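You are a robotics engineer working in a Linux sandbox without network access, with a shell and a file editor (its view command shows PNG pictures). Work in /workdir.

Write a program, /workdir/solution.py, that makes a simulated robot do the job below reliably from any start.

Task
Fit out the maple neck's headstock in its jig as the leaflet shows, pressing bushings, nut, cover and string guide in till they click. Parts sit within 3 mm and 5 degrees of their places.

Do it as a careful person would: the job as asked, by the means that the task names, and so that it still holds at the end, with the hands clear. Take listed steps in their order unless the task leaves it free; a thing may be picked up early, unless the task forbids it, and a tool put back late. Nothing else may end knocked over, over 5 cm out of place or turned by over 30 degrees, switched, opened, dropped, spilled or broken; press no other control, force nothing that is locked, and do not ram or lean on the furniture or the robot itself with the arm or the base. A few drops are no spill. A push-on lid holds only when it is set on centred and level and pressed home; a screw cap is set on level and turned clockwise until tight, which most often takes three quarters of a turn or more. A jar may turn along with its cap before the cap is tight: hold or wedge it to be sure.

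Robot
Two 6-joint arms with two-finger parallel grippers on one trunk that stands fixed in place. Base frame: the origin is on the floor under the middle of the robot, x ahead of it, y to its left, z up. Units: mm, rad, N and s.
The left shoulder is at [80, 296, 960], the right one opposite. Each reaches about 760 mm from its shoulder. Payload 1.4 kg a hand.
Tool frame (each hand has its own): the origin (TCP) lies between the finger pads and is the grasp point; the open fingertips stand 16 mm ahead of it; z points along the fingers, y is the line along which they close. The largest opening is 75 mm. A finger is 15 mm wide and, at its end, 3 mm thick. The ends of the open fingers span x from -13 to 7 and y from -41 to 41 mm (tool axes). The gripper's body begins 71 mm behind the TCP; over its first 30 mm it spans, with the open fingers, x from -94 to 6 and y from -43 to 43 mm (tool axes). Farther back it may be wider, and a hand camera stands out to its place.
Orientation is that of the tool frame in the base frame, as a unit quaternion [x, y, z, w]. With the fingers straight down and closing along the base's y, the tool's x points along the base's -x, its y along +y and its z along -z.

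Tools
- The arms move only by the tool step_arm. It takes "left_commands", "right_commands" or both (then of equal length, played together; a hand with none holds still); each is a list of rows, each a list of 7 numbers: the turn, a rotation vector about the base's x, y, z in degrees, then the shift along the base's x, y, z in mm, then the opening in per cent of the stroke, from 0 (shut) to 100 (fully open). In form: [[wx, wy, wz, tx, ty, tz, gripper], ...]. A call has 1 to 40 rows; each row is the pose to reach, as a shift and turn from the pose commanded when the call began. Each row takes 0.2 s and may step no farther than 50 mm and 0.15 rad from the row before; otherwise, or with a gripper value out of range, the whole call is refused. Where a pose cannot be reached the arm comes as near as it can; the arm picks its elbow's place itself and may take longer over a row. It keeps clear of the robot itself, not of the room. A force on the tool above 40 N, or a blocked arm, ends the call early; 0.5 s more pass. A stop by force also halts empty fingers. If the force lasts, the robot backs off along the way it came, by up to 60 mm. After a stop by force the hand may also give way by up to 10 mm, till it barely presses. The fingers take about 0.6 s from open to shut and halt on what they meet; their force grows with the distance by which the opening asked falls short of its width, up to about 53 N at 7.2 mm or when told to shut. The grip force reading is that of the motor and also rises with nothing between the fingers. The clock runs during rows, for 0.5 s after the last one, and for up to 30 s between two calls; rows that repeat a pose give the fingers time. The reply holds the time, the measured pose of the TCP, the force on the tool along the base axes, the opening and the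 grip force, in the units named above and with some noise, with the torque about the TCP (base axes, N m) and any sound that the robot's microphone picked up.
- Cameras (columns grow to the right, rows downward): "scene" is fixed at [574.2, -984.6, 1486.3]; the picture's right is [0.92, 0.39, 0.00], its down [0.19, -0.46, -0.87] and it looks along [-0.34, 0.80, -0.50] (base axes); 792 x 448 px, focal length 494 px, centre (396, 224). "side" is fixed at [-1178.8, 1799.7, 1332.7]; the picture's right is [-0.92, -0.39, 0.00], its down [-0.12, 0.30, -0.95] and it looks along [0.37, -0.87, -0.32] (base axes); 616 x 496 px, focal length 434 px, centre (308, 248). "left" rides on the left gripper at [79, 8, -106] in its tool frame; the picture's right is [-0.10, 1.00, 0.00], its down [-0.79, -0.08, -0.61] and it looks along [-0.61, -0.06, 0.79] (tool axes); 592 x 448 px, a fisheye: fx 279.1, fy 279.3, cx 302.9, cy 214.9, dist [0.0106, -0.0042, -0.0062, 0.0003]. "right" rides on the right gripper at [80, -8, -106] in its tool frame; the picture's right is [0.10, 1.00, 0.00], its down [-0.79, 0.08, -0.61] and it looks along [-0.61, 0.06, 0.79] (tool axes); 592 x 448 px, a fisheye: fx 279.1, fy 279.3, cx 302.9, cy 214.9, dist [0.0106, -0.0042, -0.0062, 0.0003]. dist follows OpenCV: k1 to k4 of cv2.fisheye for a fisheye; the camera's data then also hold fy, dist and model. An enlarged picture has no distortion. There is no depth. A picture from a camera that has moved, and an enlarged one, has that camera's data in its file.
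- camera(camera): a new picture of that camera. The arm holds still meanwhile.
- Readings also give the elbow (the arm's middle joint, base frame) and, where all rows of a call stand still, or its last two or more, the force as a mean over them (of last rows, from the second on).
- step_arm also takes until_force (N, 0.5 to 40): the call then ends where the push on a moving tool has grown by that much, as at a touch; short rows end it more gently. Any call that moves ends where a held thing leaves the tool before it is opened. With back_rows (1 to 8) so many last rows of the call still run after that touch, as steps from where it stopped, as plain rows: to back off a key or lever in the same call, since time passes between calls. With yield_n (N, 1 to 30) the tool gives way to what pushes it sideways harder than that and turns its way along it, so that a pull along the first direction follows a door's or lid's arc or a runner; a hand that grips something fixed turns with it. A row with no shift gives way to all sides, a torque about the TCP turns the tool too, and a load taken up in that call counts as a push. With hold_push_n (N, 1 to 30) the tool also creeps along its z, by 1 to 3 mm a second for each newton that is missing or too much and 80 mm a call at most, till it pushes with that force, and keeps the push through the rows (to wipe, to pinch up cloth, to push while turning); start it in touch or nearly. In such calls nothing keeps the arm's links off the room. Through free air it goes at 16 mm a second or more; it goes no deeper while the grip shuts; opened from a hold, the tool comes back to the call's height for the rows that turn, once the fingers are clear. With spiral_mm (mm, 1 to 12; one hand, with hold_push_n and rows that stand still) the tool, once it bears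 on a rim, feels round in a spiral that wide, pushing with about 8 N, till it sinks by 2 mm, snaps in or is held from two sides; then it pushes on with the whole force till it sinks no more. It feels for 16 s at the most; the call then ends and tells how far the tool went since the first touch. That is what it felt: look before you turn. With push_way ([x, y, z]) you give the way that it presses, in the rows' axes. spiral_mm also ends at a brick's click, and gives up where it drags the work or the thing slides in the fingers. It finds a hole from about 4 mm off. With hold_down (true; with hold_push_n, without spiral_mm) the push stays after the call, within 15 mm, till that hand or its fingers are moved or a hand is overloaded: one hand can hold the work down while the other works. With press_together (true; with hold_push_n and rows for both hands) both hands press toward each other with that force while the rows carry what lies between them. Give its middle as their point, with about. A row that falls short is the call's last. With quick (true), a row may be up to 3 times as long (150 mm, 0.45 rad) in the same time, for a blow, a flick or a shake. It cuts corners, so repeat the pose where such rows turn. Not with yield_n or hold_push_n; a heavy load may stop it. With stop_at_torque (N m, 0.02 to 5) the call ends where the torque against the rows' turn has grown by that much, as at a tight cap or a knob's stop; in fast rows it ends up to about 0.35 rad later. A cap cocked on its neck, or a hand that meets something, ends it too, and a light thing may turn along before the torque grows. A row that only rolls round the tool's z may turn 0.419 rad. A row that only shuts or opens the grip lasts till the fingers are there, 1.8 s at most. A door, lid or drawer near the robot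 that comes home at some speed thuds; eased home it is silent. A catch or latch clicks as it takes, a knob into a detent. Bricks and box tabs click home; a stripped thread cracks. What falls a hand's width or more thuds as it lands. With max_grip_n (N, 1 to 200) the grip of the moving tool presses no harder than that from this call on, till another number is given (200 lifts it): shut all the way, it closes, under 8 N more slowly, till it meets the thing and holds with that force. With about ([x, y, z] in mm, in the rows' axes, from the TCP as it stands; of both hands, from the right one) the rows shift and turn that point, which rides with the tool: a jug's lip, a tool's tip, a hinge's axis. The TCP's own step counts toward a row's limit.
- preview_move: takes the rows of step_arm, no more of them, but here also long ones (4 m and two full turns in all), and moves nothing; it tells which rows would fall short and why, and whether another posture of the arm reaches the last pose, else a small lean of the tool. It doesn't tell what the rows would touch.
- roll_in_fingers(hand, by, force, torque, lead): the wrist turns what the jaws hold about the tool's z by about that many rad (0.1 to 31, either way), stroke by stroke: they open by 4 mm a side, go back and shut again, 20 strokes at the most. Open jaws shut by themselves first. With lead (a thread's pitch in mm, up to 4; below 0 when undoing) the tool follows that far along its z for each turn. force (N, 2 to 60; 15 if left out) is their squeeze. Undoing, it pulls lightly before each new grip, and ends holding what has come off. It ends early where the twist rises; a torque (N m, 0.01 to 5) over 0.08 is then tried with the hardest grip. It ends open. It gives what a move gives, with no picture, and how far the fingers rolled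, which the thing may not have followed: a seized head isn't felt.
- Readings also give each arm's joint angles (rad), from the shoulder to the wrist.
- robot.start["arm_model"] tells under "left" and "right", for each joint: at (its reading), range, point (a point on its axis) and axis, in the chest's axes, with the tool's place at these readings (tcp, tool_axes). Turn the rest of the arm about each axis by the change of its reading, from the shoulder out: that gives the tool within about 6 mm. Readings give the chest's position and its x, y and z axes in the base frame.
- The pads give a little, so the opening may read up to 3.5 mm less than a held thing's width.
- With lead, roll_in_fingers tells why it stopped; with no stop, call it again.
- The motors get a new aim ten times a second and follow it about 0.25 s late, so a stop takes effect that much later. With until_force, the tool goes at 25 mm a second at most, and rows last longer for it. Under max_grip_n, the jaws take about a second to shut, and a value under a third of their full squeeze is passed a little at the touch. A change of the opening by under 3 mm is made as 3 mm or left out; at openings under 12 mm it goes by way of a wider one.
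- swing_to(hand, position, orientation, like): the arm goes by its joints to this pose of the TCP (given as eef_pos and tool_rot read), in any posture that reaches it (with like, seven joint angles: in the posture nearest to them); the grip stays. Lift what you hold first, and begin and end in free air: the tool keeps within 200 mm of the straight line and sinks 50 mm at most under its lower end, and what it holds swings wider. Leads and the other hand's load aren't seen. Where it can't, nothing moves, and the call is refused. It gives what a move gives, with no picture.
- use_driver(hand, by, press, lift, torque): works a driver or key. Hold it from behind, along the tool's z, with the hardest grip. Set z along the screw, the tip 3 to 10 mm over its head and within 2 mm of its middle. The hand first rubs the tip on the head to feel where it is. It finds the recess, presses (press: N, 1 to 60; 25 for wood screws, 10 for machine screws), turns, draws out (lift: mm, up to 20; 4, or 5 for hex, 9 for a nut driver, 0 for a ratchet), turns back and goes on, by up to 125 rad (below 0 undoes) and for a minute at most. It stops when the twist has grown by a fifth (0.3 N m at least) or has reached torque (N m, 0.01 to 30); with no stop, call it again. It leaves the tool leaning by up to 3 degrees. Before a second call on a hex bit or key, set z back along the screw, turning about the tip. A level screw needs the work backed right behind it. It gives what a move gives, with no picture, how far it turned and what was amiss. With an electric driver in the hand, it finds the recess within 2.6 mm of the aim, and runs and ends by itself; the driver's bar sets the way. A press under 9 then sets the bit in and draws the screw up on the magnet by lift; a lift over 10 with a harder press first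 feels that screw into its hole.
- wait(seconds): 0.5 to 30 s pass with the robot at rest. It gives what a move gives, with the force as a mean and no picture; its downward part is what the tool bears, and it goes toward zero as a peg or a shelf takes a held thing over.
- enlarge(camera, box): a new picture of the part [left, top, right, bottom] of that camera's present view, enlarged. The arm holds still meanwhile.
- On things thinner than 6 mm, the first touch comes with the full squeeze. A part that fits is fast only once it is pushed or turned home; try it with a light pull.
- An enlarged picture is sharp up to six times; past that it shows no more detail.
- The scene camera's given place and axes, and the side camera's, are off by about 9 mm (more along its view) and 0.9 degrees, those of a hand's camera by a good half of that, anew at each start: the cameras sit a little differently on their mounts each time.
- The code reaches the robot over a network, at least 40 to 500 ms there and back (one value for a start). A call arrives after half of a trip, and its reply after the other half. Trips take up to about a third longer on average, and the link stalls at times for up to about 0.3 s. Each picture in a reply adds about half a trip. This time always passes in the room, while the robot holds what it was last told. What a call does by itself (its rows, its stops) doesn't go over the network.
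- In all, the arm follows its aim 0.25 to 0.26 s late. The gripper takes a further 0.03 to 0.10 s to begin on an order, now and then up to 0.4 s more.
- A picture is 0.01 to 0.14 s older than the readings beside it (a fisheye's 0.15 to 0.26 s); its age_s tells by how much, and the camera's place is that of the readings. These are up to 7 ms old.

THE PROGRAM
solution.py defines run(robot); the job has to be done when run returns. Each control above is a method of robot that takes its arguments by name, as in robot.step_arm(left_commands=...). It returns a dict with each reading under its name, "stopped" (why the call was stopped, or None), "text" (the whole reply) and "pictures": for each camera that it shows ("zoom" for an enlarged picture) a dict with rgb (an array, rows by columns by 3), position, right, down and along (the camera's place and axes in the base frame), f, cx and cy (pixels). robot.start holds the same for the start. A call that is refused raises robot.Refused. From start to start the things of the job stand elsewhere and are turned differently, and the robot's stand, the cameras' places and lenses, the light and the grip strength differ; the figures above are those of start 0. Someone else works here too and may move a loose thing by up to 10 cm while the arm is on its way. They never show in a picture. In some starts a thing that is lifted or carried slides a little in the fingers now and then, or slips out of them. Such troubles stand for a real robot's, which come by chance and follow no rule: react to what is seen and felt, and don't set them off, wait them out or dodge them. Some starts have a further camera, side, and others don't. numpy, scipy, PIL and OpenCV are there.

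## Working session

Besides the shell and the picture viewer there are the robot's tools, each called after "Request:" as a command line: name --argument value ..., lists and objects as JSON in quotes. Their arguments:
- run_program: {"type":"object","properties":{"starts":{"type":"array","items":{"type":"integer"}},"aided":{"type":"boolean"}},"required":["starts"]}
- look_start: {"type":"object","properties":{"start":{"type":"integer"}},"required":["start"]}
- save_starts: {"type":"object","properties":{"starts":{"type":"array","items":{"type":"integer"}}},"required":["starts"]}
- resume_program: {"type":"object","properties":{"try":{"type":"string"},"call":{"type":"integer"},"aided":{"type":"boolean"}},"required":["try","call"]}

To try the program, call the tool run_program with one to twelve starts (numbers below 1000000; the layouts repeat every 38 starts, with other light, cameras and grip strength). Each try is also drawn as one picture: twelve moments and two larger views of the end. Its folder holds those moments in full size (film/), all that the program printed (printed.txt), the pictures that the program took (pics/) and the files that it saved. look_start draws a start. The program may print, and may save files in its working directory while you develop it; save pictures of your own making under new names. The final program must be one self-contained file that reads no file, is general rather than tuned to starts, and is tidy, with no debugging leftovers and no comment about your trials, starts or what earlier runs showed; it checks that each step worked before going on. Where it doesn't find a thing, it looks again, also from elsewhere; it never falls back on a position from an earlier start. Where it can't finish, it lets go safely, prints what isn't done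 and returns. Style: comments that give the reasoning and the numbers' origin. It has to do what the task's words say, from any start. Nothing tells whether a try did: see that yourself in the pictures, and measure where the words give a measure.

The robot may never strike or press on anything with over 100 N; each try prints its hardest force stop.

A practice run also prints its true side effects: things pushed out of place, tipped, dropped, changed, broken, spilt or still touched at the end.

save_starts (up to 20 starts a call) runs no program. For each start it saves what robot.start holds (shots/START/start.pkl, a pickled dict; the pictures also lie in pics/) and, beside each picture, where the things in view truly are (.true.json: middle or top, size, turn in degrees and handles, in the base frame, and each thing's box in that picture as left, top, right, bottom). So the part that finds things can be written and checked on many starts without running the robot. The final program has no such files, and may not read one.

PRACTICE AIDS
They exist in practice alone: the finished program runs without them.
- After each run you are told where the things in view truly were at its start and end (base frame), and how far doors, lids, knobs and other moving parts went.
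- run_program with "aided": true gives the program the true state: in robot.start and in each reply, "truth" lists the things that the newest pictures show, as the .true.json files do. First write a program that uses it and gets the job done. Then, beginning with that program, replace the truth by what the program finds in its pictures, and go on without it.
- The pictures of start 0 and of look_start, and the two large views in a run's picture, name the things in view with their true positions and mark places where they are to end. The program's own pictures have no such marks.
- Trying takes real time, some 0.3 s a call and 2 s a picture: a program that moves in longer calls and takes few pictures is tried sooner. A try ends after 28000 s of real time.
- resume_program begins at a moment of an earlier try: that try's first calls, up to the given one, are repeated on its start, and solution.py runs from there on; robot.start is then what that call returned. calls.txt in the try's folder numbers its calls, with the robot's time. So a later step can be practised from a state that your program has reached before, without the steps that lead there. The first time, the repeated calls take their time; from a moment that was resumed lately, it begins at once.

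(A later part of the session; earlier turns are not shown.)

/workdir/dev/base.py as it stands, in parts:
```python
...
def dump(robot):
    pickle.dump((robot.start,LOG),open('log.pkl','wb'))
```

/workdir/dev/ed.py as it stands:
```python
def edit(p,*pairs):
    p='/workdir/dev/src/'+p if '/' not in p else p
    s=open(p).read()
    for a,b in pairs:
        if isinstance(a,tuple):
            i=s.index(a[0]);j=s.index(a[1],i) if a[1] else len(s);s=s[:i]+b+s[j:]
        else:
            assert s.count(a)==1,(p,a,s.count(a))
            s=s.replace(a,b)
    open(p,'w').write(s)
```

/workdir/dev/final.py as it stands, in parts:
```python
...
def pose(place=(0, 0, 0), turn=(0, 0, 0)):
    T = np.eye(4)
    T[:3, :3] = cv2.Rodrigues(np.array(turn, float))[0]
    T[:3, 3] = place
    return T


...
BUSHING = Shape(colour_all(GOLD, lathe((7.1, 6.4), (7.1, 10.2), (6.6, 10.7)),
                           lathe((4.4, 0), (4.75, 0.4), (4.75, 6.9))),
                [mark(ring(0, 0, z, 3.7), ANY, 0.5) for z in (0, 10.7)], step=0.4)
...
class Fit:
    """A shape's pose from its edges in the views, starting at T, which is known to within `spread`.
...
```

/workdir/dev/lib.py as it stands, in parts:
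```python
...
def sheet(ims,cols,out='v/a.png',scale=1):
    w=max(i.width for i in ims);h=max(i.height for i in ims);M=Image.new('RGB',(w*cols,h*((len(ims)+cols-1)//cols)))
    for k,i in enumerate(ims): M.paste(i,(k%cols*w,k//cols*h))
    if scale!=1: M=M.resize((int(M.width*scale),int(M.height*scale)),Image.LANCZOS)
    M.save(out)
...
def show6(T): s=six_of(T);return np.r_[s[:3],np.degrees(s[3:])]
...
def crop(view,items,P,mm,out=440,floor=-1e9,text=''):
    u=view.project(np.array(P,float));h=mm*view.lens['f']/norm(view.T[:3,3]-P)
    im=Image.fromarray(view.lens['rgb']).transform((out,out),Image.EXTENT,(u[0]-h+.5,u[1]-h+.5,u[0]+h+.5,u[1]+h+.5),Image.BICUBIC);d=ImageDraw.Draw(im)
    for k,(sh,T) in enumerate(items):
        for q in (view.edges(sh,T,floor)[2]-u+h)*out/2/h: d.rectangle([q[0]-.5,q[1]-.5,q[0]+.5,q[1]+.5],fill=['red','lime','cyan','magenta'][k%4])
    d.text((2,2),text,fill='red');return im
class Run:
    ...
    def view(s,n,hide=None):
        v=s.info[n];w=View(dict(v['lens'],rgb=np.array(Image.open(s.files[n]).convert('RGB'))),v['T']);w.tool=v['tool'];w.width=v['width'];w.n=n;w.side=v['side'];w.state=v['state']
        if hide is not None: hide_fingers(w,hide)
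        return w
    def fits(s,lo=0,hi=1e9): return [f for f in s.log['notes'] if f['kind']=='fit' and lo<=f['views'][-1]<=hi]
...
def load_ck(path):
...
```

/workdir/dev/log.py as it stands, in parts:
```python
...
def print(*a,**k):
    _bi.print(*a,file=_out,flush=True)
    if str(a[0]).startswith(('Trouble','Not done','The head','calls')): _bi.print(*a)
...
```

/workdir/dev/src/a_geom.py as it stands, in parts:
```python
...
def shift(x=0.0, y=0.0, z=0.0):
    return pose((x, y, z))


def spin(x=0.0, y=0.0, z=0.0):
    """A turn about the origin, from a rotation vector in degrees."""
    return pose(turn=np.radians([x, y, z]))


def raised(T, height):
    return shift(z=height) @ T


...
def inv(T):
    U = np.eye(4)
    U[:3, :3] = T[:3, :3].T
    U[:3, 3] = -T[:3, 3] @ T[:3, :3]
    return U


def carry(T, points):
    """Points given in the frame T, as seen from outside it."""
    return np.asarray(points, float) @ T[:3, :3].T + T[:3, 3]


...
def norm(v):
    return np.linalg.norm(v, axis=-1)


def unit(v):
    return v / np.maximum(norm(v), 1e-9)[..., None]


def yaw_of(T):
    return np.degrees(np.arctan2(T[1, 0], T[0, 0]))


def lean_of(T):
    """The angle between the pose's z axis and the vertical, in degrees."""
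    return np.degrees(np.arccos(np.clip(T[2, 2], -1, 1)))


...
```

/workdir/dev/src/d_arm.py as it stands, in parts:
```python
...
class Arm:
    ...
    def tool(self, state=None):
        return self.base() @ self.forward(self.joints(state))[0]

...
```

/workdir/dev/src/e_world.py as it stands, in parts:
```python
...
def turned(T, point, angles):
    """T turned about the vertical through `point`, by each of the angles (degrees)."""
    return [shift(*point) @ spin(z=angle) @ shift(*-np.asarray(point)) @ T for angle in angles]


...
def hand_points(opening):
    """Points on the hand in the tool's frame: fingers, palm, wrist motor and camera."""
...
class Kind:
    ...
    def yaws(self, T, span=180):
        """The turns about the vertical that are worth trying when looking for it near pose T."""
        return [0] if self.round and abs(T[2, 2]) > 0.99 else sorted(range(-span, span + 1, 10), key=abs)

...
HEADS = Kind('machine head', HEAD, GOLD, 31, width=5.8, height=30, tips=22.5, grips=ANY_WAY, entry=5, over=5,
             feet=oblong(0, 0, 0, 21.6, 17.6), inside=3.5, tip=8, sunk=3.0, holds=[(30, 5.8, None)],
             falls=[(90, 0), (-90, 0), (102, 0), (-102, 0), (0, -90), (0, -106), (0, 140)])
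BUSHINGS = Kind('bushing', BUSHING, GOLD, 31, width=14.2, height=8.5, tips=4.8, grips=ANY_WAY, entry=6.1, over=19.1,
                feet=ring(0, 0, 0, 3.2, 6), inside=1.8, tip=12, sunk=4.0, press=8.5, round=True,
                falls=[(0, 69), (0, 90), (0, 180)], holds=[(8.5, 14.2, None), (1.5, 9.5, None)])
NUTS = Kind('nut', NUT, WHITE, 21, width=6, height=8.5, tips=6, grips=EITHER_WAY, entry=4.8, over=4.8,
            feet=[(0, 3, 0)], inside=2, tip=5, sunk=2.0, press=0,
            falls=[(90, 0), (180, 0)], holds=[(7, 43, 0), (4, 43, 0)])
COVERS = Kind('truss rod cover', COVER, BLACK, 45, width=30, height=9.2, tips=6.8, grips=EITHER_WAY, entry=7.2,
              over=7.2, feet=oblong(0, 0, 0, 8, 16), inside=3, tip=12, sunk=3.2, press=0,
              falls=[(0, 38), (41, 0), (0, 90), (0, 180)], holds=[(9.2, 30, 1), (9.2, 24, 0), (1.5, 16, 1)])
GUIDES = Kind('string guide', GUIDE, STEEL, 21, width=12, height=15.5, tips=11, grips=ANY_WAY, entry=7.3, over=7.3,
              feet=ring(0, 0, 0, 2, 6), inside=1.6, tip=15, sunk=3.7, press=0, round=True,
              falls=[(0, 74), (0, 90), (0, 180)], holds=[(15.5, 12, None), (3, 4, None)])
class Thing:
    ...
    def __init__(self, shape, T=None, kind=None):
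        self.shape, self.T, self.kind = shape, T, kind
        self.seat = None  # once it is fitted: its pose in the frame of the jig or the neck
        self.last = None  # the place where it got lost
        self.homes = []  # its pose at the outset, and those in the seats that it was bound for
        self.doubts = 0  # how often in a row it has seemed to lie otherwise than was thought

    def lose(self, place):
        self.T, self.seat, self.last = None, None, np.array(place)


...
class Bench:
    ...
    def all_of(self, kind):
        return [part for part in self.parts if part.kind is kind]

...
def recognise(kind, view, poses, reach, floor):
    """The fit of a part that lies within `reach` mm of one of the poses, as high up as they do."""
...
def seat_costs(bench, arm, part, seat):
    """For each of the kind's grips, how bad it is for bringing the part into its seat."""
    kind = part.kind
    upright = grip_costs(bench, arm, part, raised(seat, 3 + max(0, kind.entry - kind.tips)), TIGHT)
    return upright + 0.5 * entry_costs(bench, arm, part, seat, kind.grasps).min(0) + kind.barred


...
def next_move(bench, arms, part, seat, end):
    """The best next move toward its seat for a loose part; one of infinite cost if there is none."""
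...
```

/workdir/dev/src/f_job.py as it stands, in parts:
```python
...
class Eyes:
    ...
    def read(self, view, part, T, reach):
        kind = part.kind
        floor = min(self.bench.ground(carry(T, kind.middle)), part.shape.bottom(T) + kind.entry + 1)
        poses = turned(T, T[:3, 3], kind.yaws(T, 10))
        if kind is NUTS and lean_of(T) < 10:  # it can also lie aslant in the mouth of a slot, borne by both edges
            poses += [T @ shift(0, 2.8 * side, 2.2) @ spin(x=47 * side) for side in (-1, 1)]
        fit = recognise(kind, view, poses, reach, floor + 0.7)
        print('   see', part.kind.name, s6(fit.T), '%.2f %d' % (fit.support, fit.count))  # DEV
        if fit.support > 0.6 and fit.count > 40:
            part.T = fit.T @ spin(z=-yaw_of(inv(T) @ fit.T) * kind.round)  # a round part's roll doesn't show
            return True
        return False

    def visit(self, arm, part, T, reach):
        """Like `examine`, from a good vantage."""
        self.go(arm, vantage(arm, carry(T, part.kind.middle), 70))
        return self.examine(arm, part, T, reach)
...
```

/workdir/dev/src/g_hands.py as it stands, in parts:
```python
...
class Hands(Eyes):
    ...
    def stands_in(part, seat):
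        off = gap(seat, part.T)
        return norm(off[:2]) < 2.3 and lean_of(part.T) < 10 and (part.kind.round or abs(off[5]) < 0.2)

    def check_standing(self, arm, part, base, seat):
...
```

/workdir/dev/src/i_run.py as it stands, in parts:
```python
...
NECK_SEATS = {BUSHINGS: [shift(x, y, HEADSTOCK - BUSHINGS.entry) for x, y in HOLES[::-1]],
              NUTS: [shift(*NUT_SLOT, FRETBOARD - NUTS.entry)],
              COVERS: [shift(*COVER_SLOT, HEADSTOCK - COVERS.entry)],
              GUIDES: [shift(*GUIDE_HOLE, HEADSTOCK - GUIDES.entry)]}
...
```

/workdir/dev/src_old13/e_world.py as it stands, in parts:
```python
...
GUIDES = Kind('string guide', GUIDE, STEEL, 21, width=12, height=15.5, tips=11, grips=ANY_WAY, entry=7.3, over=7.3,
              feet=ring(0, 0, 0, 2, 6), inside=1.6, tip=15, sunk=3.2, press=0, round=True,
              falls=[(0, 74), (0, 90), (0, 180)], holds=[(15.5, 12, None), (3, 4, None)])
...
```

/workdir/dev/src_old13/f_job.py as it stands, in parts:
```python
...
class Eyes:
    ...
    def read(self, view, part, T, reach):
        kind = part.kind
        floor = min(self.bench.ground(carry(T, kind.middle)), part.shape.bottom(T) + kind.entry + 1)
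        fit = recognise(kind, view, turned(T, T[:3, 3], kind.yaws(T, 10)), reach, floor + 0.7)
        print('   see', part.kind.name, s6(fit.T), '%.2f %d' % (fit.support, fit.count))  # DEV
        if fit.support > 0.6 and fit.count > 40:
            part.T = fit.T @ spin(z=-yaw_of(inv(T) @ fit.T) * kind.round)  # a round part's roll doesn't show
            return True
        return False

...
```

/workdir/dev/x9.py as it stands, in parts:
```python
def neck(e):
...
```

```bash
cd /workdir && cp dev/src_old13/*.py dev/src/ && python3 - <<'E'
exec(open('/workdir/dev/ed.py').read())
edit('f_job.py',("""        fit = recognise(kind, view, turned(T, T[:3, 3], kind.yaws(T, 10)), reach, floor + 0.7)
""","""        leans = ASLANT if kind is NUTS and lean_of(T) < 10 else []
        poses = turned(T, T[:3, 3], kind.yaws(T, 10)) + [T @ lean for lean in leans]
        fit = recognise(kind, view, poses, reach, floor + 0.7)
"""),
("""a round part's roll doesn't show
""","""a round part's roll doesn't show
            part.aslant = bool(leans) and lean_of(fit.T) > 30
            if part.aslant:  # fingers that close 1 mm behind the slot's middle set it upright, so it counts as standing
                side = int(fit.T[2, 1] > 0)
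                part.T = raised(fit.T @ inv(leans[side]), 0) @ shift(y=2 * side - 1)
                part.T = shift(*part.T[:2, 3], T[2, 3]) @ spin(z=yaw_of(part.T))
"""))
edit('e_world.py',("inside=1.6, tip=15, sunk=3.2","inside=1.6, tip=15, sunk=3.7"),
("""holds=[(7, 43, 0), (4, 43, 0)])
""","""holds=[(7, 43, 0), (4, 43, 0), (5.4, 10.8, 2), (2.5, 6, 1)])
# The nut can also lie in the mouth of a slot, borne by both its edges: these poses, from the one in which it stands.
ASLANT = [shift(0, 2.8 * side, 2.2) @ spin(x=47 * side) for side in (-1, 1)]
"""),
("""        self.doubts = 0  # how often""","""        self.aslant = False  # whether it leans in a slot; T is then the pose that closing fingers will give it
        self.doubts = 0  # how often"""),
("self.T, self.seat, self.last = None, None, np.array(place)","self.T, self.seat, self.last, self.aslant = None, None, np.array(place), False"))
edit('f_job.py',("""                side = int(fit.T[2, 1] > 0)
                part.T = raised(fit.T @ inv(leans[side]), 0) @ shift(y=2 * side - 1)
                part.T = shift(*part.T[:2, 3], T[2, 3]) @ spin(z=yaw_of(part.T))
""","""                behind = carry(fit.T, (0, 0, 0)) + 1.8 * unit(fit.T[:3, 2] * (1, 1, 0))
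                part.T = shift(*behind[:2], T[2, 3]) @ spin(z=yaw_of(fit.T))
"""))
edit('g_hands.py',("""        return norm(off[:2]) < 2.3 and lean_of(part.T) < 10 and (part.kind.round or abs(off[5]) < 0.2)
""","""        upright = lean_of(part.T) < 10 and not part.aslant
        return upright and norm(off[:2]) < 2.3 and (part.kind.round or abs(off[5]) < 0.2)
"""))
E
grep -n "def yaw_of" -A4 dev/src/a_geom.py
cat > dev/t_lean2.py <<'E'
exec(open('/workdir/dev/q.py').read())
globals()['s6']=show6
r=Run('runs/059_start61');job=load_ck(r.dir+'/ck_4.pkl');neck=job.bench.neck.T
seat=neck@NECK_SEATS[NUTS][0];part=job.bench.all_of(NUTS)[0]
for n in (707,709,711,713):
    job.read(r.view(n,1.5),part,raised(seat,2),8);print(part.aslant,show6(inv(seat)@part.T))
job.right.partner,job.left.partner=job.left,job.right
costs=seat_costs(job.bench,job.right,part,seat)
m=next_move(job.bench,job.arms,part,seat,costs)
print(m.cost,m.arm.side,m.width,m.spare,show6(m.goal),show6(part.T@m.grasp),carry(inv(seat)@part.T@m.grasp,hand_points(43))[:,2].min())
for d in sorted(glob.glob('/workdir/runs/05[69]_start*')):
    r=Run(d)
    fs=[f for f in r.fits() if f['shape']=='NUT' and f['a'] and tuple(f['a'][0][:3])==(2,2,0.1) and f['support']>0.6]
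    chk=[f for f in r.fits() if f['shape']=='NUT' and f['a'] and tuple(f['a'][0][:3])==(0.7,0.7,0.3) and f['support']>0.6]
    if d.endswith('start61'): continue
    out=[]
    for f in fs+chk:
        T=f['T'];v=r.view(f['views'][0],1.5)
        poses=turned(T,T[:3,3],NUTS.yaws(T,10))+[T@l for l in ASLANT]
        fit=recognise(NUTS,v,poses,8,T[2,3]+(2.8 if T[2,3]>780 else 0)+0.7)
        out.append('%.0f/%.2f'%(lean_of(fit.T),fit.support))
    print(d[-12:],*out)
E
python3 dev/t_lean2.py
cat > dev/t_far.py <<'E'
exec(open('/workdir/dev/q.py').read())
for d in sys.argv[1:]:
  job=load_ck(d+'/ck_4.pkl');b=job.bench;neck=b.neck.T;print(d,neck[:3,3])
  for kind in (NUTS,COVERS,GUIDES):
    part=b.all_of(kind)[0];seat=neck@NECK_SEATS[kind][0];keep=part.T
    costs=seat_costs(b,job.right,part,seat)
    for name,p in (('head',(0,80,14)),('fret',(0,130,26)),('near',(-70,100,-30)),('far',(70,100,-30))):
        if kind is GUIDES and name=='head': p=(0,19,14)
        if kind is not NUTS and name=='fret': continue
        row=[]
        for rest in kind.rests[1:]:
            s=''
            for yaw in range(0,360,45):
                part.T=neck@shift(*p)@spin(z=yaw)@rest
                s+='x' if np.isinf(next_move(b,job.arms,part,seat,costs).cost) else '.'
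            row.append(s)
        print(' ',kind.name[:8],name,*row,flush=True)
    part.T=keep
E
timeout 550 python3 dev/t_far.py runs/059_start61
```

```text
110:def yaw_of(T):
111-    return np.degrees(np.arctan2(T[1, 0], T[0, 0]))
112-
113-
114-def lean_of(T):
   see nut [ 632.48 -136.94  795.64  -46.95    0.33    0.46] 0.92 250
True [ 1.41 -0.12  1.99 -0.06  0.23 -0.02]
   see nut [ 632.16 -138.28  795.77  -46.22    0.47    1.34] 0.92 250
True [ 1.07 -1.47  2.   -0.05  0.23  0.73]
   see nut [ 633.12 -137.98  795.67  -46.97    0.27    0.49] 0.95 251
True [ 2.04 -1.17  1.99 -0.06  0.23  0.04]
   see nut [ 632.65 -137.8   795.76  -47.31    0.28    0.59] 0.96 251
True [ 1.57 -0.99  1.99 -0.06  0.23  0.12]
1.38321375581959 right 6 19 [ 631.09 -135.02  791.38    0.06   -0.23    0.3 ] [ 625.71 -136.05  814.45   -0.53  145.      0.17] 7.985296960161596
056_start164 0/0.86 0/0.96 0/0.84 1/0.91 1/0.95
056_start165 1/0.82 0/0.95 0/0.94 0/0.92 0/0.94
056_start166 0/0.84 0/0.96 0/0.89 0/0.92 0/0.93
056_start167 0/0.83 0/0.96 1/0.82 1/0.92 0/0.94
056_start168 0/0.94 0/0.94 1/0.91 0/0.94 0/0.95
056_start169 0/0.78 0/0.95 1/0.89 1/0.93 0/0.94
056_start170 0/0.85 0/0.95 0/0.88 0/0.92 0/0.94
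056_start171 0/0.86 0/0.96 1/0.89 0/0.95 0/0.94
056_start190 0/0.82 0/0.86 0/0.95 0/0.92 0/0.92 0/0.94
056_start191 0/0.82 0/0.94 1/0.87 0/0.91 1/0.94
056_start192 0/0.88 0/0.94 0/0.88 0/0.93 0/0.93
056_start193 0/0.81 0/0.95 1/0.87 0/0.93 0/0.95
059_start160 0/0.84 0/0.95 1/0.83 0/0.94 1/0.95
059_start165 1/0.81 0/0.95 1/0.92 1/0.94 0/0.94
059_start170 0/0.86 0/0.96 1/0.89 1/0.92 1/0.93
059_start190 0/0.80 0/0.86 0/0.96 0/0.92 0/0.94 0/0.94
/059_start21 0/0.86 0/0.95 0/0.92 1/0.93 0/0.91
/059_start25 0/0.86 0/0.95 1/0.87 1/0.93 1/0.95
/059_start58 0/0.77 0/0.96 0/0.91 0/0.93 0/0.93
/059_start59 0/0.88 0/0.94 0/0.88 0/0.95 0/0.96
/059_start60 0/0.83 0/0.87 0/0.95 0/0.91 0/0.94 0/0.93
/059_start62 0/0.87 0/0.96 0/0.86 1/0.93 0/0.95
/059_start63 0/0.88 0/0.96 1/0.88 0/0.93 0/0.95
runs/059_start61 [ 631.76 -249.69  770.07]
  nut head ..x...x. ..x...x.
  nut fret ........ ........
  nut near ........ ........
  nut far xxxxxxxx xxxxxxxx
  truss ro head x.xxx.x. x...x... x.x.x.x. ..x...x.
  truss ro near ........ ........ ........ ........
  truss ro far xxxxxxxx xxxxxxxx xxxxxxxx xxxxxxxx
  string g head ..x...x. ..x...x. ........
  string g near ........ ........ ........
  string g far xxxxxxxx xxxxxxxx xxxxxxxx
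```

```bash
cd /workdir && cat > dev/t_askew.py <<'E'
exec(open('/workdir/dev/q.py').read())
ims=[]
for d in ('059_start21','059_start190','059_start58','059_start60'):
    r=Run('runs/'+d)
    fs=[f for f in r.fits() if f['shape']=='BUSHING' and f['a'] and tuple(f['a'][0][:4])==(0.7,0.7,0.7,0.06) and f['a'][1]==1.0]
    f0=[f for f in r.fits() if f['shape']=='BUSHING' and f['a'] and tuple(f['a'][0][:4])==(0.7,0.7,0.7,0.06) and f['a'][1]==2.5]
    for f,g in zip(fs,f0):
        e=show6(inv(g['T0'])@f['T'])
        if norm(e[3:])>7:
            v=r.view(f['views'][0],1.5);print(d,v.n,e,f['support'],v.width)
            ims.append(crop(v,[(BUSHING,f['T']),(BUSHING,g['T0'])][:1],f['T'][:3,3]+(0,0,5),16,300,text=d[4:]+' %d'%v.n))
sheet(ims[:8],4)
E
python3 dev/t_askew.py; awk '/== checkpoint 5/{f=1} f' runs/059_start190/dev.txt | grep -E "^move|sink|held|base|MISHAP|wider|see|grip|inspect" | head -60 | cut -c1-150
```

```text
059_start21 366 [-0.4   1.81  1.62 11.66  6.5   0.02] 0.7864077669902912 12.9
059_start190 324 [-0.68  2.05 -0.1   7.97 -0.28  0.01] 0.7795275590551181 12.9
059_start58 281 [-0.24  1.98  0.86  8.18  3.71 -0.  ] 0.6732673267326733 13.2
059_start58 284 [ 0.11 -2.1   1.39 -8.24 -3.48  0.  ] 0.9844961240310077 13.2
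059_start60 277 [-0.36  1.79  1.01 13.01  2.03 -0.06] 0.8272727272727273 12.9
059_start60 677 [ 1.22  1.68  1.66 12.76 -6.66  0.29] 0.79 12.9
059_start60 695 [-0.34  0.49  1.07  9.49  3.34  0.14] 0.9117647058823529 12.9
move truss rod cover [505.25 223.7  747.82  -0.03   0.     1.12] cost 5.90 left [394.83 -26.7  739.44   0.     0.     0.  ] False tilt 5 lean 0
   see truss rod cover [505.87 223.99 747.81  -0.06   0.14   1.21] 1.00 185
   grip [1.32 0.53 0.71] 28.8
   held [ 0.99 -0.01  0.8  -0.22  0.44 -0.14] 1.00 107
move truss rod cover [393.63 -27.51 739.44   0.     0.     0.  ] cost 3.34 right [609.75 -66.23 776.53   0.14   0.04   0.94] True tilt 35 lean 0
   see truss rod cover [392.7  -25.61 739.43  -0.     0.03  -0.27] 0.32 187
   see truss rod cover [395.79 -26.09 740.45   2.78  10.5    1.45] 0.41 186
MISHAP the truss rod cover is no longer where it was
   inspect truss rod cover [396.66 -26.18 742.36   0.41  38.01  -0.18] [396.52 -27.08 742.33   0.03  38.18  -0.35] lean 38 0.88 0.99
move truss rod cover [396.66 -26.18 742.36   0.41  38.01  -0.18] cost 0.41 right [ 397.12 -119.13  739.69   -2.09    2.6    87.38] False tilt 48 lean 
   see truss rod cover [396.49 -27.06 742.28   0.06  37.48  -0.35] 0.99 203
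   grip [ 0.4  -0.94  0.61] 28.8
   held [ 0.01  0.09  0.1  -0.25  0.58  1.39] 1.00 106
   inspect truss rod cover [ 396.94 -118.48  739.98    0.      0.01   85.98] [ 397.27 -119.17  739.97    0.07    0.02   85.87] lean 0 0.83 0.81
move truss rod cover [ 396.94 -118.48  739.98    0.      0.01   85.98] cost 4.11 right [609.75 -66.23 776.53   0.14   0.04   0.94] True tilt 35 lean 0
   see truss rod cover [ 397.08 -120.72  740.56    7.14   -7.38   85.87] 0.74 185
move truss rod cover [ 397.08 -120.72  740.56    7.14   -7.38   85.87] cost 5.30 right [609.75 -66.23 776.53   0.14   0.04   0.94] True tilt 35 lean 9
   see truss rod cover [ 396.82 -122.19  740.74    9.5    -9.11   86.53] 0.68 187
   grip [0.53 0.33 0.41] 28.8
   held [-0.49  0.16 -1.15 -0.21  1.73 -0.78] 0.42 124
   base [ 0.45 -0.42  0.47  0.02 -0.09  0.27] 0.93 71
   sink   [-1.89 -0.26 -0.67] [-0.    0.48 -0.07]
   held [-0.11 -0.55 -0.34 -0.01  4.83 -0.17] 0.46 116
   base [ 0.3  -0.32  0.58 -0.04 -0.13  0.19] 0.94 70
   sink   [-1.09  1.51 -1.09] [-0.09  0.2   0.1 ]
   held [-0.26  0.03 -0.62  0.24  3.14  0.38] 0.45 116
   base [ 0.93 -0.58  0.35 -0.08 -0.16  0.19] 0.93 70
   sink   [ 1.54 -2.41 -0.59] [-0.33 -0.28 -0.2 ]
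   held [-0.13  0.13 -0.3   0.24  1.41  0.17] 0.44 115
   base [ 0.55 -0.35  0.54 -0.01 -0.06  0.22] 0.91 70
   sink   [-0.05  0.03 -1.55] [0.02 0.04 0.04]
   held [-0.2   0.11 -0.47  0.35  1.8   0.26] 0.44 115
   base [ 0.98 -0.5   0.4  -0.08 -0.14  0.22] 0.91 70
   sink   [-3.02 -0.74 -0.88] [-0.4   0.43  0.09]
   held [-0.16  0.08 -0.37  0.23  1.97 -0.1 ] 0.45 115
   base [ 1.   -0.36  0.66 -0.07 -0.08  0.31] 0.94 70
   sink   [ 0.96 -0.93 -1.9 ] [-0.22 -0.36  0.07]
   held [ 0.3  -0.23  0.72  0.84  7.97  1.51] 0.98 105
   base [ 1.1  -0.61  0.11  0.   -0.09  0.2 ] 0.93 69
   sink   [ 0.3   0.86 -0.44] [ 0.   -0.17  0.03]
MISHAP the truss rod cover does not go in
   held [ 0.18 -0.1   0.72  0.11 -1.48  0.  ] 0.64 112
move truss rod cover [496.56 -48.58 739.56   0.     0.    30.  ] cost 4.43 right [609.75 -66.23 776.53   0.14   0.04   0.94] True tilt 35 lean 0
   see truss rod cover [500.56 -45.57 739.56   0.02   0.11  28.38] 1.00 187
move truss rod cover [500.56 -45.57 739.56   0.02   0.11  28.38] cost 3.76 right [609.75 -66.23 776.53   0.14   0.04   0.94] True tilt 35 lean 0
   see truss rod cover [500.65 -45.6  739.55   0.03   0.22  28.46] 1.00 187
   grip [0.43 0.68 0.72] 28.8
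   held [-0.06 -0.03 -0.14 -0.96 -1.09 -0.94] 0.99 120
   base [ 0.65 -0.13  0.41  0.    0.01  0.21] 0.99 71
   sink   [-0.57 -0.36 -5.72] [-0.05 -0.05  0.13]
move string guide [506.28 181.62 743.84   0.01   0.03   1.06] cost 4.01 right [ 610.69 -123.22  776.3     0.11    0.09  -44.06] True tilt 45 lean 0
   see string guide [506.1  181.82 743.84  -0.01   0.02   1.06] 0.80 177
   grip [-0.55  0.85  0.02] 10.4
   held [-0.11 -0.02 -0.46 -7.17  4.69  0.01] 0.68 139
   base [-0.24 -0.63  0.17 -0.09 -0.    0.17] 1.00 57
   sink   [-0.74 -1.08 -6.9 ] [-0.08  0.32  0.14]
```

View /workdir/v/a.png

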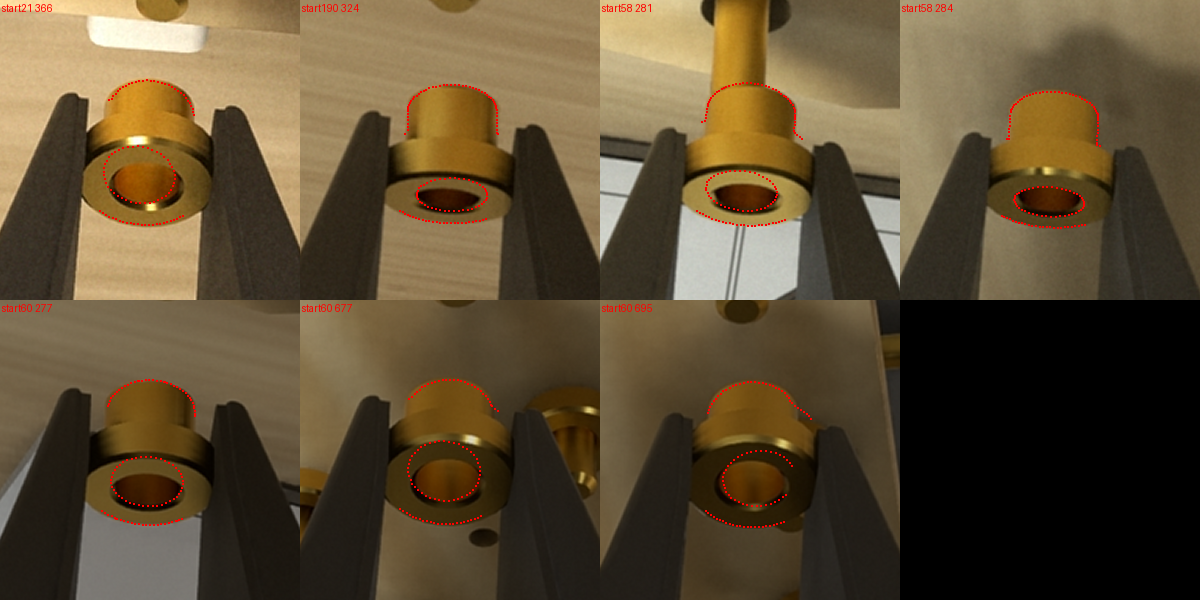

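```bash
cd /workdir && sed -n '/^class Fit/,/^def spots/p' dev/src/c_vision.py
```

```text
class Fit:
    """A shape's pose from its edges in the views, starting at T, which is known to within `spread`.

    T: the pose found. info: what the pictures alone tell of it (inverse covariance of a nudge in
    the shape's frame). support: the share of the expected edges that are there. count: their number.
    """

    def __init__(self, shape, views, T, spread, reach=2.0, floor=-np.inf, frame=None):
        # `spread` holds in `frame`, if one is given. The 7th unknown: edges that all lie a little outside.
        local = np.eye(4) if frame is None else inv(frame) @ T
        about = np.eye(7)
        about[:3, :3] = about[3:6, 3:6] = local[:3, :3]
        about[:3, 3:6] = np.cross(local[:3, 3], local[:3, :3].T).T
        prior = about.T @ np.diag(np.r_[spread, 0.1] ** -2.0) @ about
        self.T, self.info, self.support, self.count = T, np.zeros((6, 6)), 0.0, 0
        for radius in np.geomspace(reach, 0.5, 5).tolist() + [0.5]:
            rows = [self.measure(shape, view, radius, floor) for view in views]
            slope, miss, strength = (np.concatenate(column) for column in zip(*rows))
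            if len(miss) < 8:
                return
            drift = np.r_[six_of(inv(T) @ self.T), 0]
            step = np.zeros(7)
            for _ in range(6):
                rest = miss - slope @ step
                # Edges are good to about 0.06 mm, but neighbours err alike: 40 count in full at most.
                weight = (strength / (strength + 0.08)) ** 2 / (1 + (3 * rest / radius) ** 2) ** 2
                weight *= min(1, 40 / len(miss)) / (0.06 * radius / 0.5) ** 2
                info = slope.T @ (slope * weight[:, None])
                step = np.linalg.solve(info + prior, slope.T @ (weight * miss) - prior @ drift)
            self.T = self.T @ nudge(step)
        self.info = info[:6, :6] - np.outer(info[6, :6], info[6, :6]) / (info[6, 6] + prior[6, 6])
        self.support = np.mean((np.abs(miss - slope @ step) < 0.25) & (strength > 0.05))
        self.count = len(miss)

    @property
    def merit(self):
        """Edges found less edges missed, to compare poses that show different edges."""
        return self.count * (2 * self.support - 1)

    def measure(self, shape, view, radius, floor):
        points, tone, pixels, normals = view.edges(shape, self.T, floor)
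        if not len(points):
            return np.zeros((0, 7)), np.zeros(0), np.zeros(0)
        moved = view.project(carry(self.T, points[:, None] + 0.01 * np.eye(3))) - pixels[:, None]
        pull = (moved * normals[:, None]).sum(-1) / 0.01  # pixels along the normal for each mm
        scale = norm(pull)
        offset, strength = find_edges(view, pixels, normals, tone, np.maximum(radius * scale, 2.0))
        slope = np.c_[pull, np.cross(points, pull), scale] / scale[:, None]
        return slope, offset / scale, strength


def search(shape, view, poses, reach, grain=1.0, floor=-np.inf):
    """Slide the shape level, up to `reach` mm from each of the poses (which share one place).

    Gives the best pose and the share of the shape's edges that it explains. The picture is
    resampled on a level plane, `grain` mm a pixel, where sliding is a correlation.
    """
    eye = view.T[:3, 3]
    drawn = []
    for T in poses:
        points, way, tone = shape.edges(carry(inv(T), eye))
        middle = np.array(view.clear.shape[::-1]) / 2
        keep = (np.abs(view.project(carry(T, points)) - middle) < 1.2 * middle).all(1)
        keep &= (carry(T, points)[:, 2] > floor) & (unit(eye - carry(T, points))[:, 2] > 0.15)  # not seen edge-on
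        if keep.sum() < 8:
            return poses[0], 0.0
        drawn.append((carry(T, points[keep]), carry(T, (points + 0.01 * way)[keep]), tone[keep]))
    level = np.median(drawn[0][0][:, 2])

    def flatten(points):
        return (eye + (points - eye) * (level - eye[2]) / (points[:, 2:] - eye[2]))[:, :2] / grain

    every = flatten(np.vstack([d[0] for d in drawn]))
    low, pad = np.floor(every.min(0)).astype(int), int(reach / grain)
    size = np.ceil(every.max(0)).astype(int) - low + 1
    x, y = np.meshgrid(*(np.arange(a - pad, a + n + pad) * grain for a, n in zip(low, size)), indexing='ij')
    pixels = np.clip(view.project(np.dstack([x, y, np.full(x.shape, level)])), -9, 9000)
    blur = 0.4 * grain * view.lens['f'] / norm(drawn[0][0].mean(0) - eye)
    image = cv2.GaussianBlur(tones(sample(cv2.GaussianBlur(view.rgb, (0, 0), blur), pixels)), (0, 0), 1.0)
    clear = cv2.erode(sample(view.clear, pixels), np.ones((5, 5), 'u1')).astype('f4')
    gx, gy = np.gradient(image, axis=(0, 1))
    # Every clear edge counts alike, so that a faint outline that fits beats a bright one that doesn't.
    gain = clear / np.sqrt((gx ** 2 + gy ** 2).sum(-1) + 0.04 ** 2)
    gx, gy = gx * gain[..., None], gy * gain[..., None]
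    fields = [*np.moveaxis(np.dstack([gx, gy]), -1, 0), (gx ** 2 - gy ** 2).sum(-1), (2 * gx * gy).sum(-1), clear]
    best, found = -1.0, poses[0]
    for T, (points, ahead, tone) in zip(poses, drawn):
        place = flatten(points)
        tx, ty = unit(flatten(ahead) - place).T
        plain = ~np.any(tone, axis=1)
        weights = [*(-ty * tone.T), *(tx * tone.T), plain * (ty ** 2 - tx ** 2), plain * -2 * tx * ty, tx * 0 + 1]
        sums = []
        for field, weight in zip(fields, weights):
            stamp = np.zeros(size, 'f4')
            np.add.at(stamp, tuple((place.round().astype(int) - low).T), weight)
            sums.append(cv2.matchTemplate(field.astype('f4'), stamp, cv2.TM_CCORR) if weight.any() else 0)
        score = sum(sums[:-1]) / np.maximum(sums[-1], min(0.7 * len(place), 200))
        if score.max() > best:
            i, j = np.unravel_index(score.argmax(), score.shape)
            best, found = score.max(), shift((i - pad) * grain, (j - pad) * grain) @ T
    return found, best


def spots(view, centre, reach, tone, size):
```

```bash
cd /workdir && cat > dev/t_reg.py <<'E'
exec(open('/workdir/dev/q.py').read())
KIND={'HEAD':HEADS,'BUSHING':BUSHINGS,'NUT':NUTS,'COVER':COVERS,'GUIDE':GUIDES}
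rows=[]
for d in sorted(glob.glob('/workdir/runs/'+sys.argv[1])):
    r=Run(d);F=r.fits()
    for i,g in enumerate(F):
        if g['shape'] in KIND and g['a'] and tuple(g['a'][0][:4])==(0.7,0.7,0.7,0.06) and g['a'][1]==2.5:
            old=F[i+1];kind=KIND[g['shape']]
            if old['support']>0.93 and i%5: continue
            v=r.view(g['views'][0],1.5);T=g['T0'];P=shift(z=kind.height);sp=g['a'][0]
            def f(start,first):
                a=Fit(kind.shape,[v],start,sp,first,frame=start@P)
                return Fit(kind.shape,[v],a.T,sp,1.0,frame=a.T@P)
            place=(T@P)[:3,3]
            seeds=[(T,2.5),(T,1.2)]+[(shift(*place)@pose(turn=a*v.tool[:3,1])@shift(*-place)@T,1.5) for a in (-0.12,0.12)]
            res=[f(*s) for s in seeds]
            rows.append((d[-12:],v.n,g['shape'],[x.support for x in res],[show6(inv(T@P)@x.T@P) for x in res],[x.count for x in res]))
pickle.dump(rows,open('/workdir/dev/reg.pkl','wb'))
E
(timeout 570 python3 dev/t_reg.py '059_start*' ; python3 - <<'E'
import pickle,numpy as np
np.set_printoptions(precision=1,suppress=True,linewidth=170)
rows=pickle.load(open('/workdir/dev/reg.pkl','rb'))
for k in ('HEAD','BUSHING','NUT','COVER','GUIDE'):
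    R=[r for r in rows if r[2]==k];S=np.array([r[3] for r in R])
    print(k,len(R),S.mean(0).round(2).tolist(),'best',S.max(1).mean().round(2),'gain>0.08:',((S.max(1)-S[:,0])>0.08).sum())
    for r in R:
        b=np.argmax(r[3])
        if r[3][b]-r[3][0]>0.08: print('   ',r[0],r[1],np.round(r[3],2).tolist(),r[4][0],r[4][b])
E
)
```

```text
HEAD 79 [0.8, 0.79, 0.75, 0.72] best 0.81 gain>0.08: 3
    059_start190 115 [0.16, 0.16, 0.46, 0.26] [ 0.2 -0.2  0.1  0.4  1.   0.8] [ 0.3  0.1  2.5  0.7 -1.9  0.7]
    /059_start59 124 [0.23, 0.17, 0.23, 0.86] [ 0.4 -0.  -0.1  2.6 -5.3 -3.2] [ 0.4 -0.3 -2.8 -1.2  7.1  0.2]
    /059_start61 138 [0.72, 0.71, 0.82, 0.72] [ 0.7  0.2  0.6 -0.3  1.   0.9] [ 1.2  0.4 -0.  -0.5  0.3  0.7]
BUSHING 84 [0.9, 0.85, 0.86, 0.86] best 0.91 gain>0.08: 6
    059_start190 324 [0.78, 0.91, 0.79, 0.91] [-0.7  0.9 -0.2  8.  -0.3  0. ] [-0.1  0.1  0.3 -4.2 -1.2  0. ]
    059_start190 327 [0.85, 0.85, 0.87, 0.99] [-0.5  1.1 -0.6 -0.8 -0.6 -0. ] [ 1.2 -2.3  1.8 -8.4  0.6  0.1]
    /059_start21 369 [0.72, 0.73, 0.75, 1.0] [-0.1 -0.7  0.9  0.8 -0.7  0. ] [ -0.7  -0.1   1.3 -12.8  -7.   -0.3]
    /059_start60 277 [0.83, 0.38, 0.83, 1.0] [-0.1 -0.1  0.8 13.   2.  -0.1] [-0.1 -0.1  1.7 -0.7 -0.4  0. ]
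    /059_start60 680 [0.79, 0.8, 0.8, 1.0] [-0.7 -0.5  1.  -0.9 -2.   0. ] [  0.1   0.6   0.8 -13.4   7.   -0.2]
    /059_start60 698 [0.71, 0.71, 0.71, 0.89] [ 0.9 -0.5  0.6  2.4  4.4  0. ] [  0.6   0.4   1.1 -11.9  -3.8   0.1]
NUT 15 [0.8, 0.78, 0.69, 0.83] best 0.84 gain>0.08: 3
    /059_start61 679 [0.71, 0.7, 0.65, 0.87] [-0.1  0.1  0.1 -0.4  1.9 -0.1] [ 0.5  0.3 -0.2 -1.4  6.6  0.4]
    /059_start61 689 [0.65, 0.64, 0.56, 0.79] [-0.3  0.  -0.5  0.8  1.8  0.3] [ 0.1 -0.2 -0.4  2.5  5.8  0.5]
    /059_start61 697 [0.67, 0.66, 0.53, 0.87] [ 0.4  0.3 -0.  -2.5 -0.1  0.1] [ 0.1  0.1 -0.1 -0.3  5.4  0.4]
COVER 12 [0.66, 0.5, 0.41, 0.62] best 0.75 gain>0.08: 2
    059_start190 811 [0.42, 0.37, 0.27, 0.99] [-0.4  0.2 -1.2 -0.2  1.7 -0.8] [ 2.8 -0.1 -0.3 -0.8 10.4 -2.9]
    059_start190 828 [0.45, 0.45, 0.28, 0.98] [-0.1  0.  -0.7  0.2  3.1  0.4] [ 2.5 -0.2  0.   0.6 10.2  1.6]
GUIDE 21 [0.81, 0.76, 0.84, 0.78] best 0.87 gain>0.08: 5
    059_start190 934 [0.68, 0.68, 0.87, 0.68] [ 0.   0.1 -0.5 -7.2  4.7  0. ] [ 0.   0.   0.4  1.1 -2.  -0. ]
    /059_start25 770 [0.77, 0.35, 0.78, 0.94] [ 0.1 -1.   1.3  9.6 -5.6 -0. ] [ 1.2  1.3  0.9  1.6 -0.9 -0. ]
    /059_start25 837 [0.64, 0.88, 0.94, 0.91] [-0.6 -0.9  0.4  0.7  0.6  0. ] [-2.  -0.2  0.5  0.6 -1.6  0.1]
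    /059_start25 848 [0.69, 0.69, 0.78, 0.72] [1.2 0.1 0.5 0.  1.6 0. ] [ 0.4  0.2  0.6 -0.2 -1.4  0.1]
    /059_start60 908 [0.55, 0.55, 0.89, 0.6] [-0.  -0.  -0.8 -2.4  2.2 -0. ] [-0.1 -0.2  0.8  9.5 -7.9  0.1]
```

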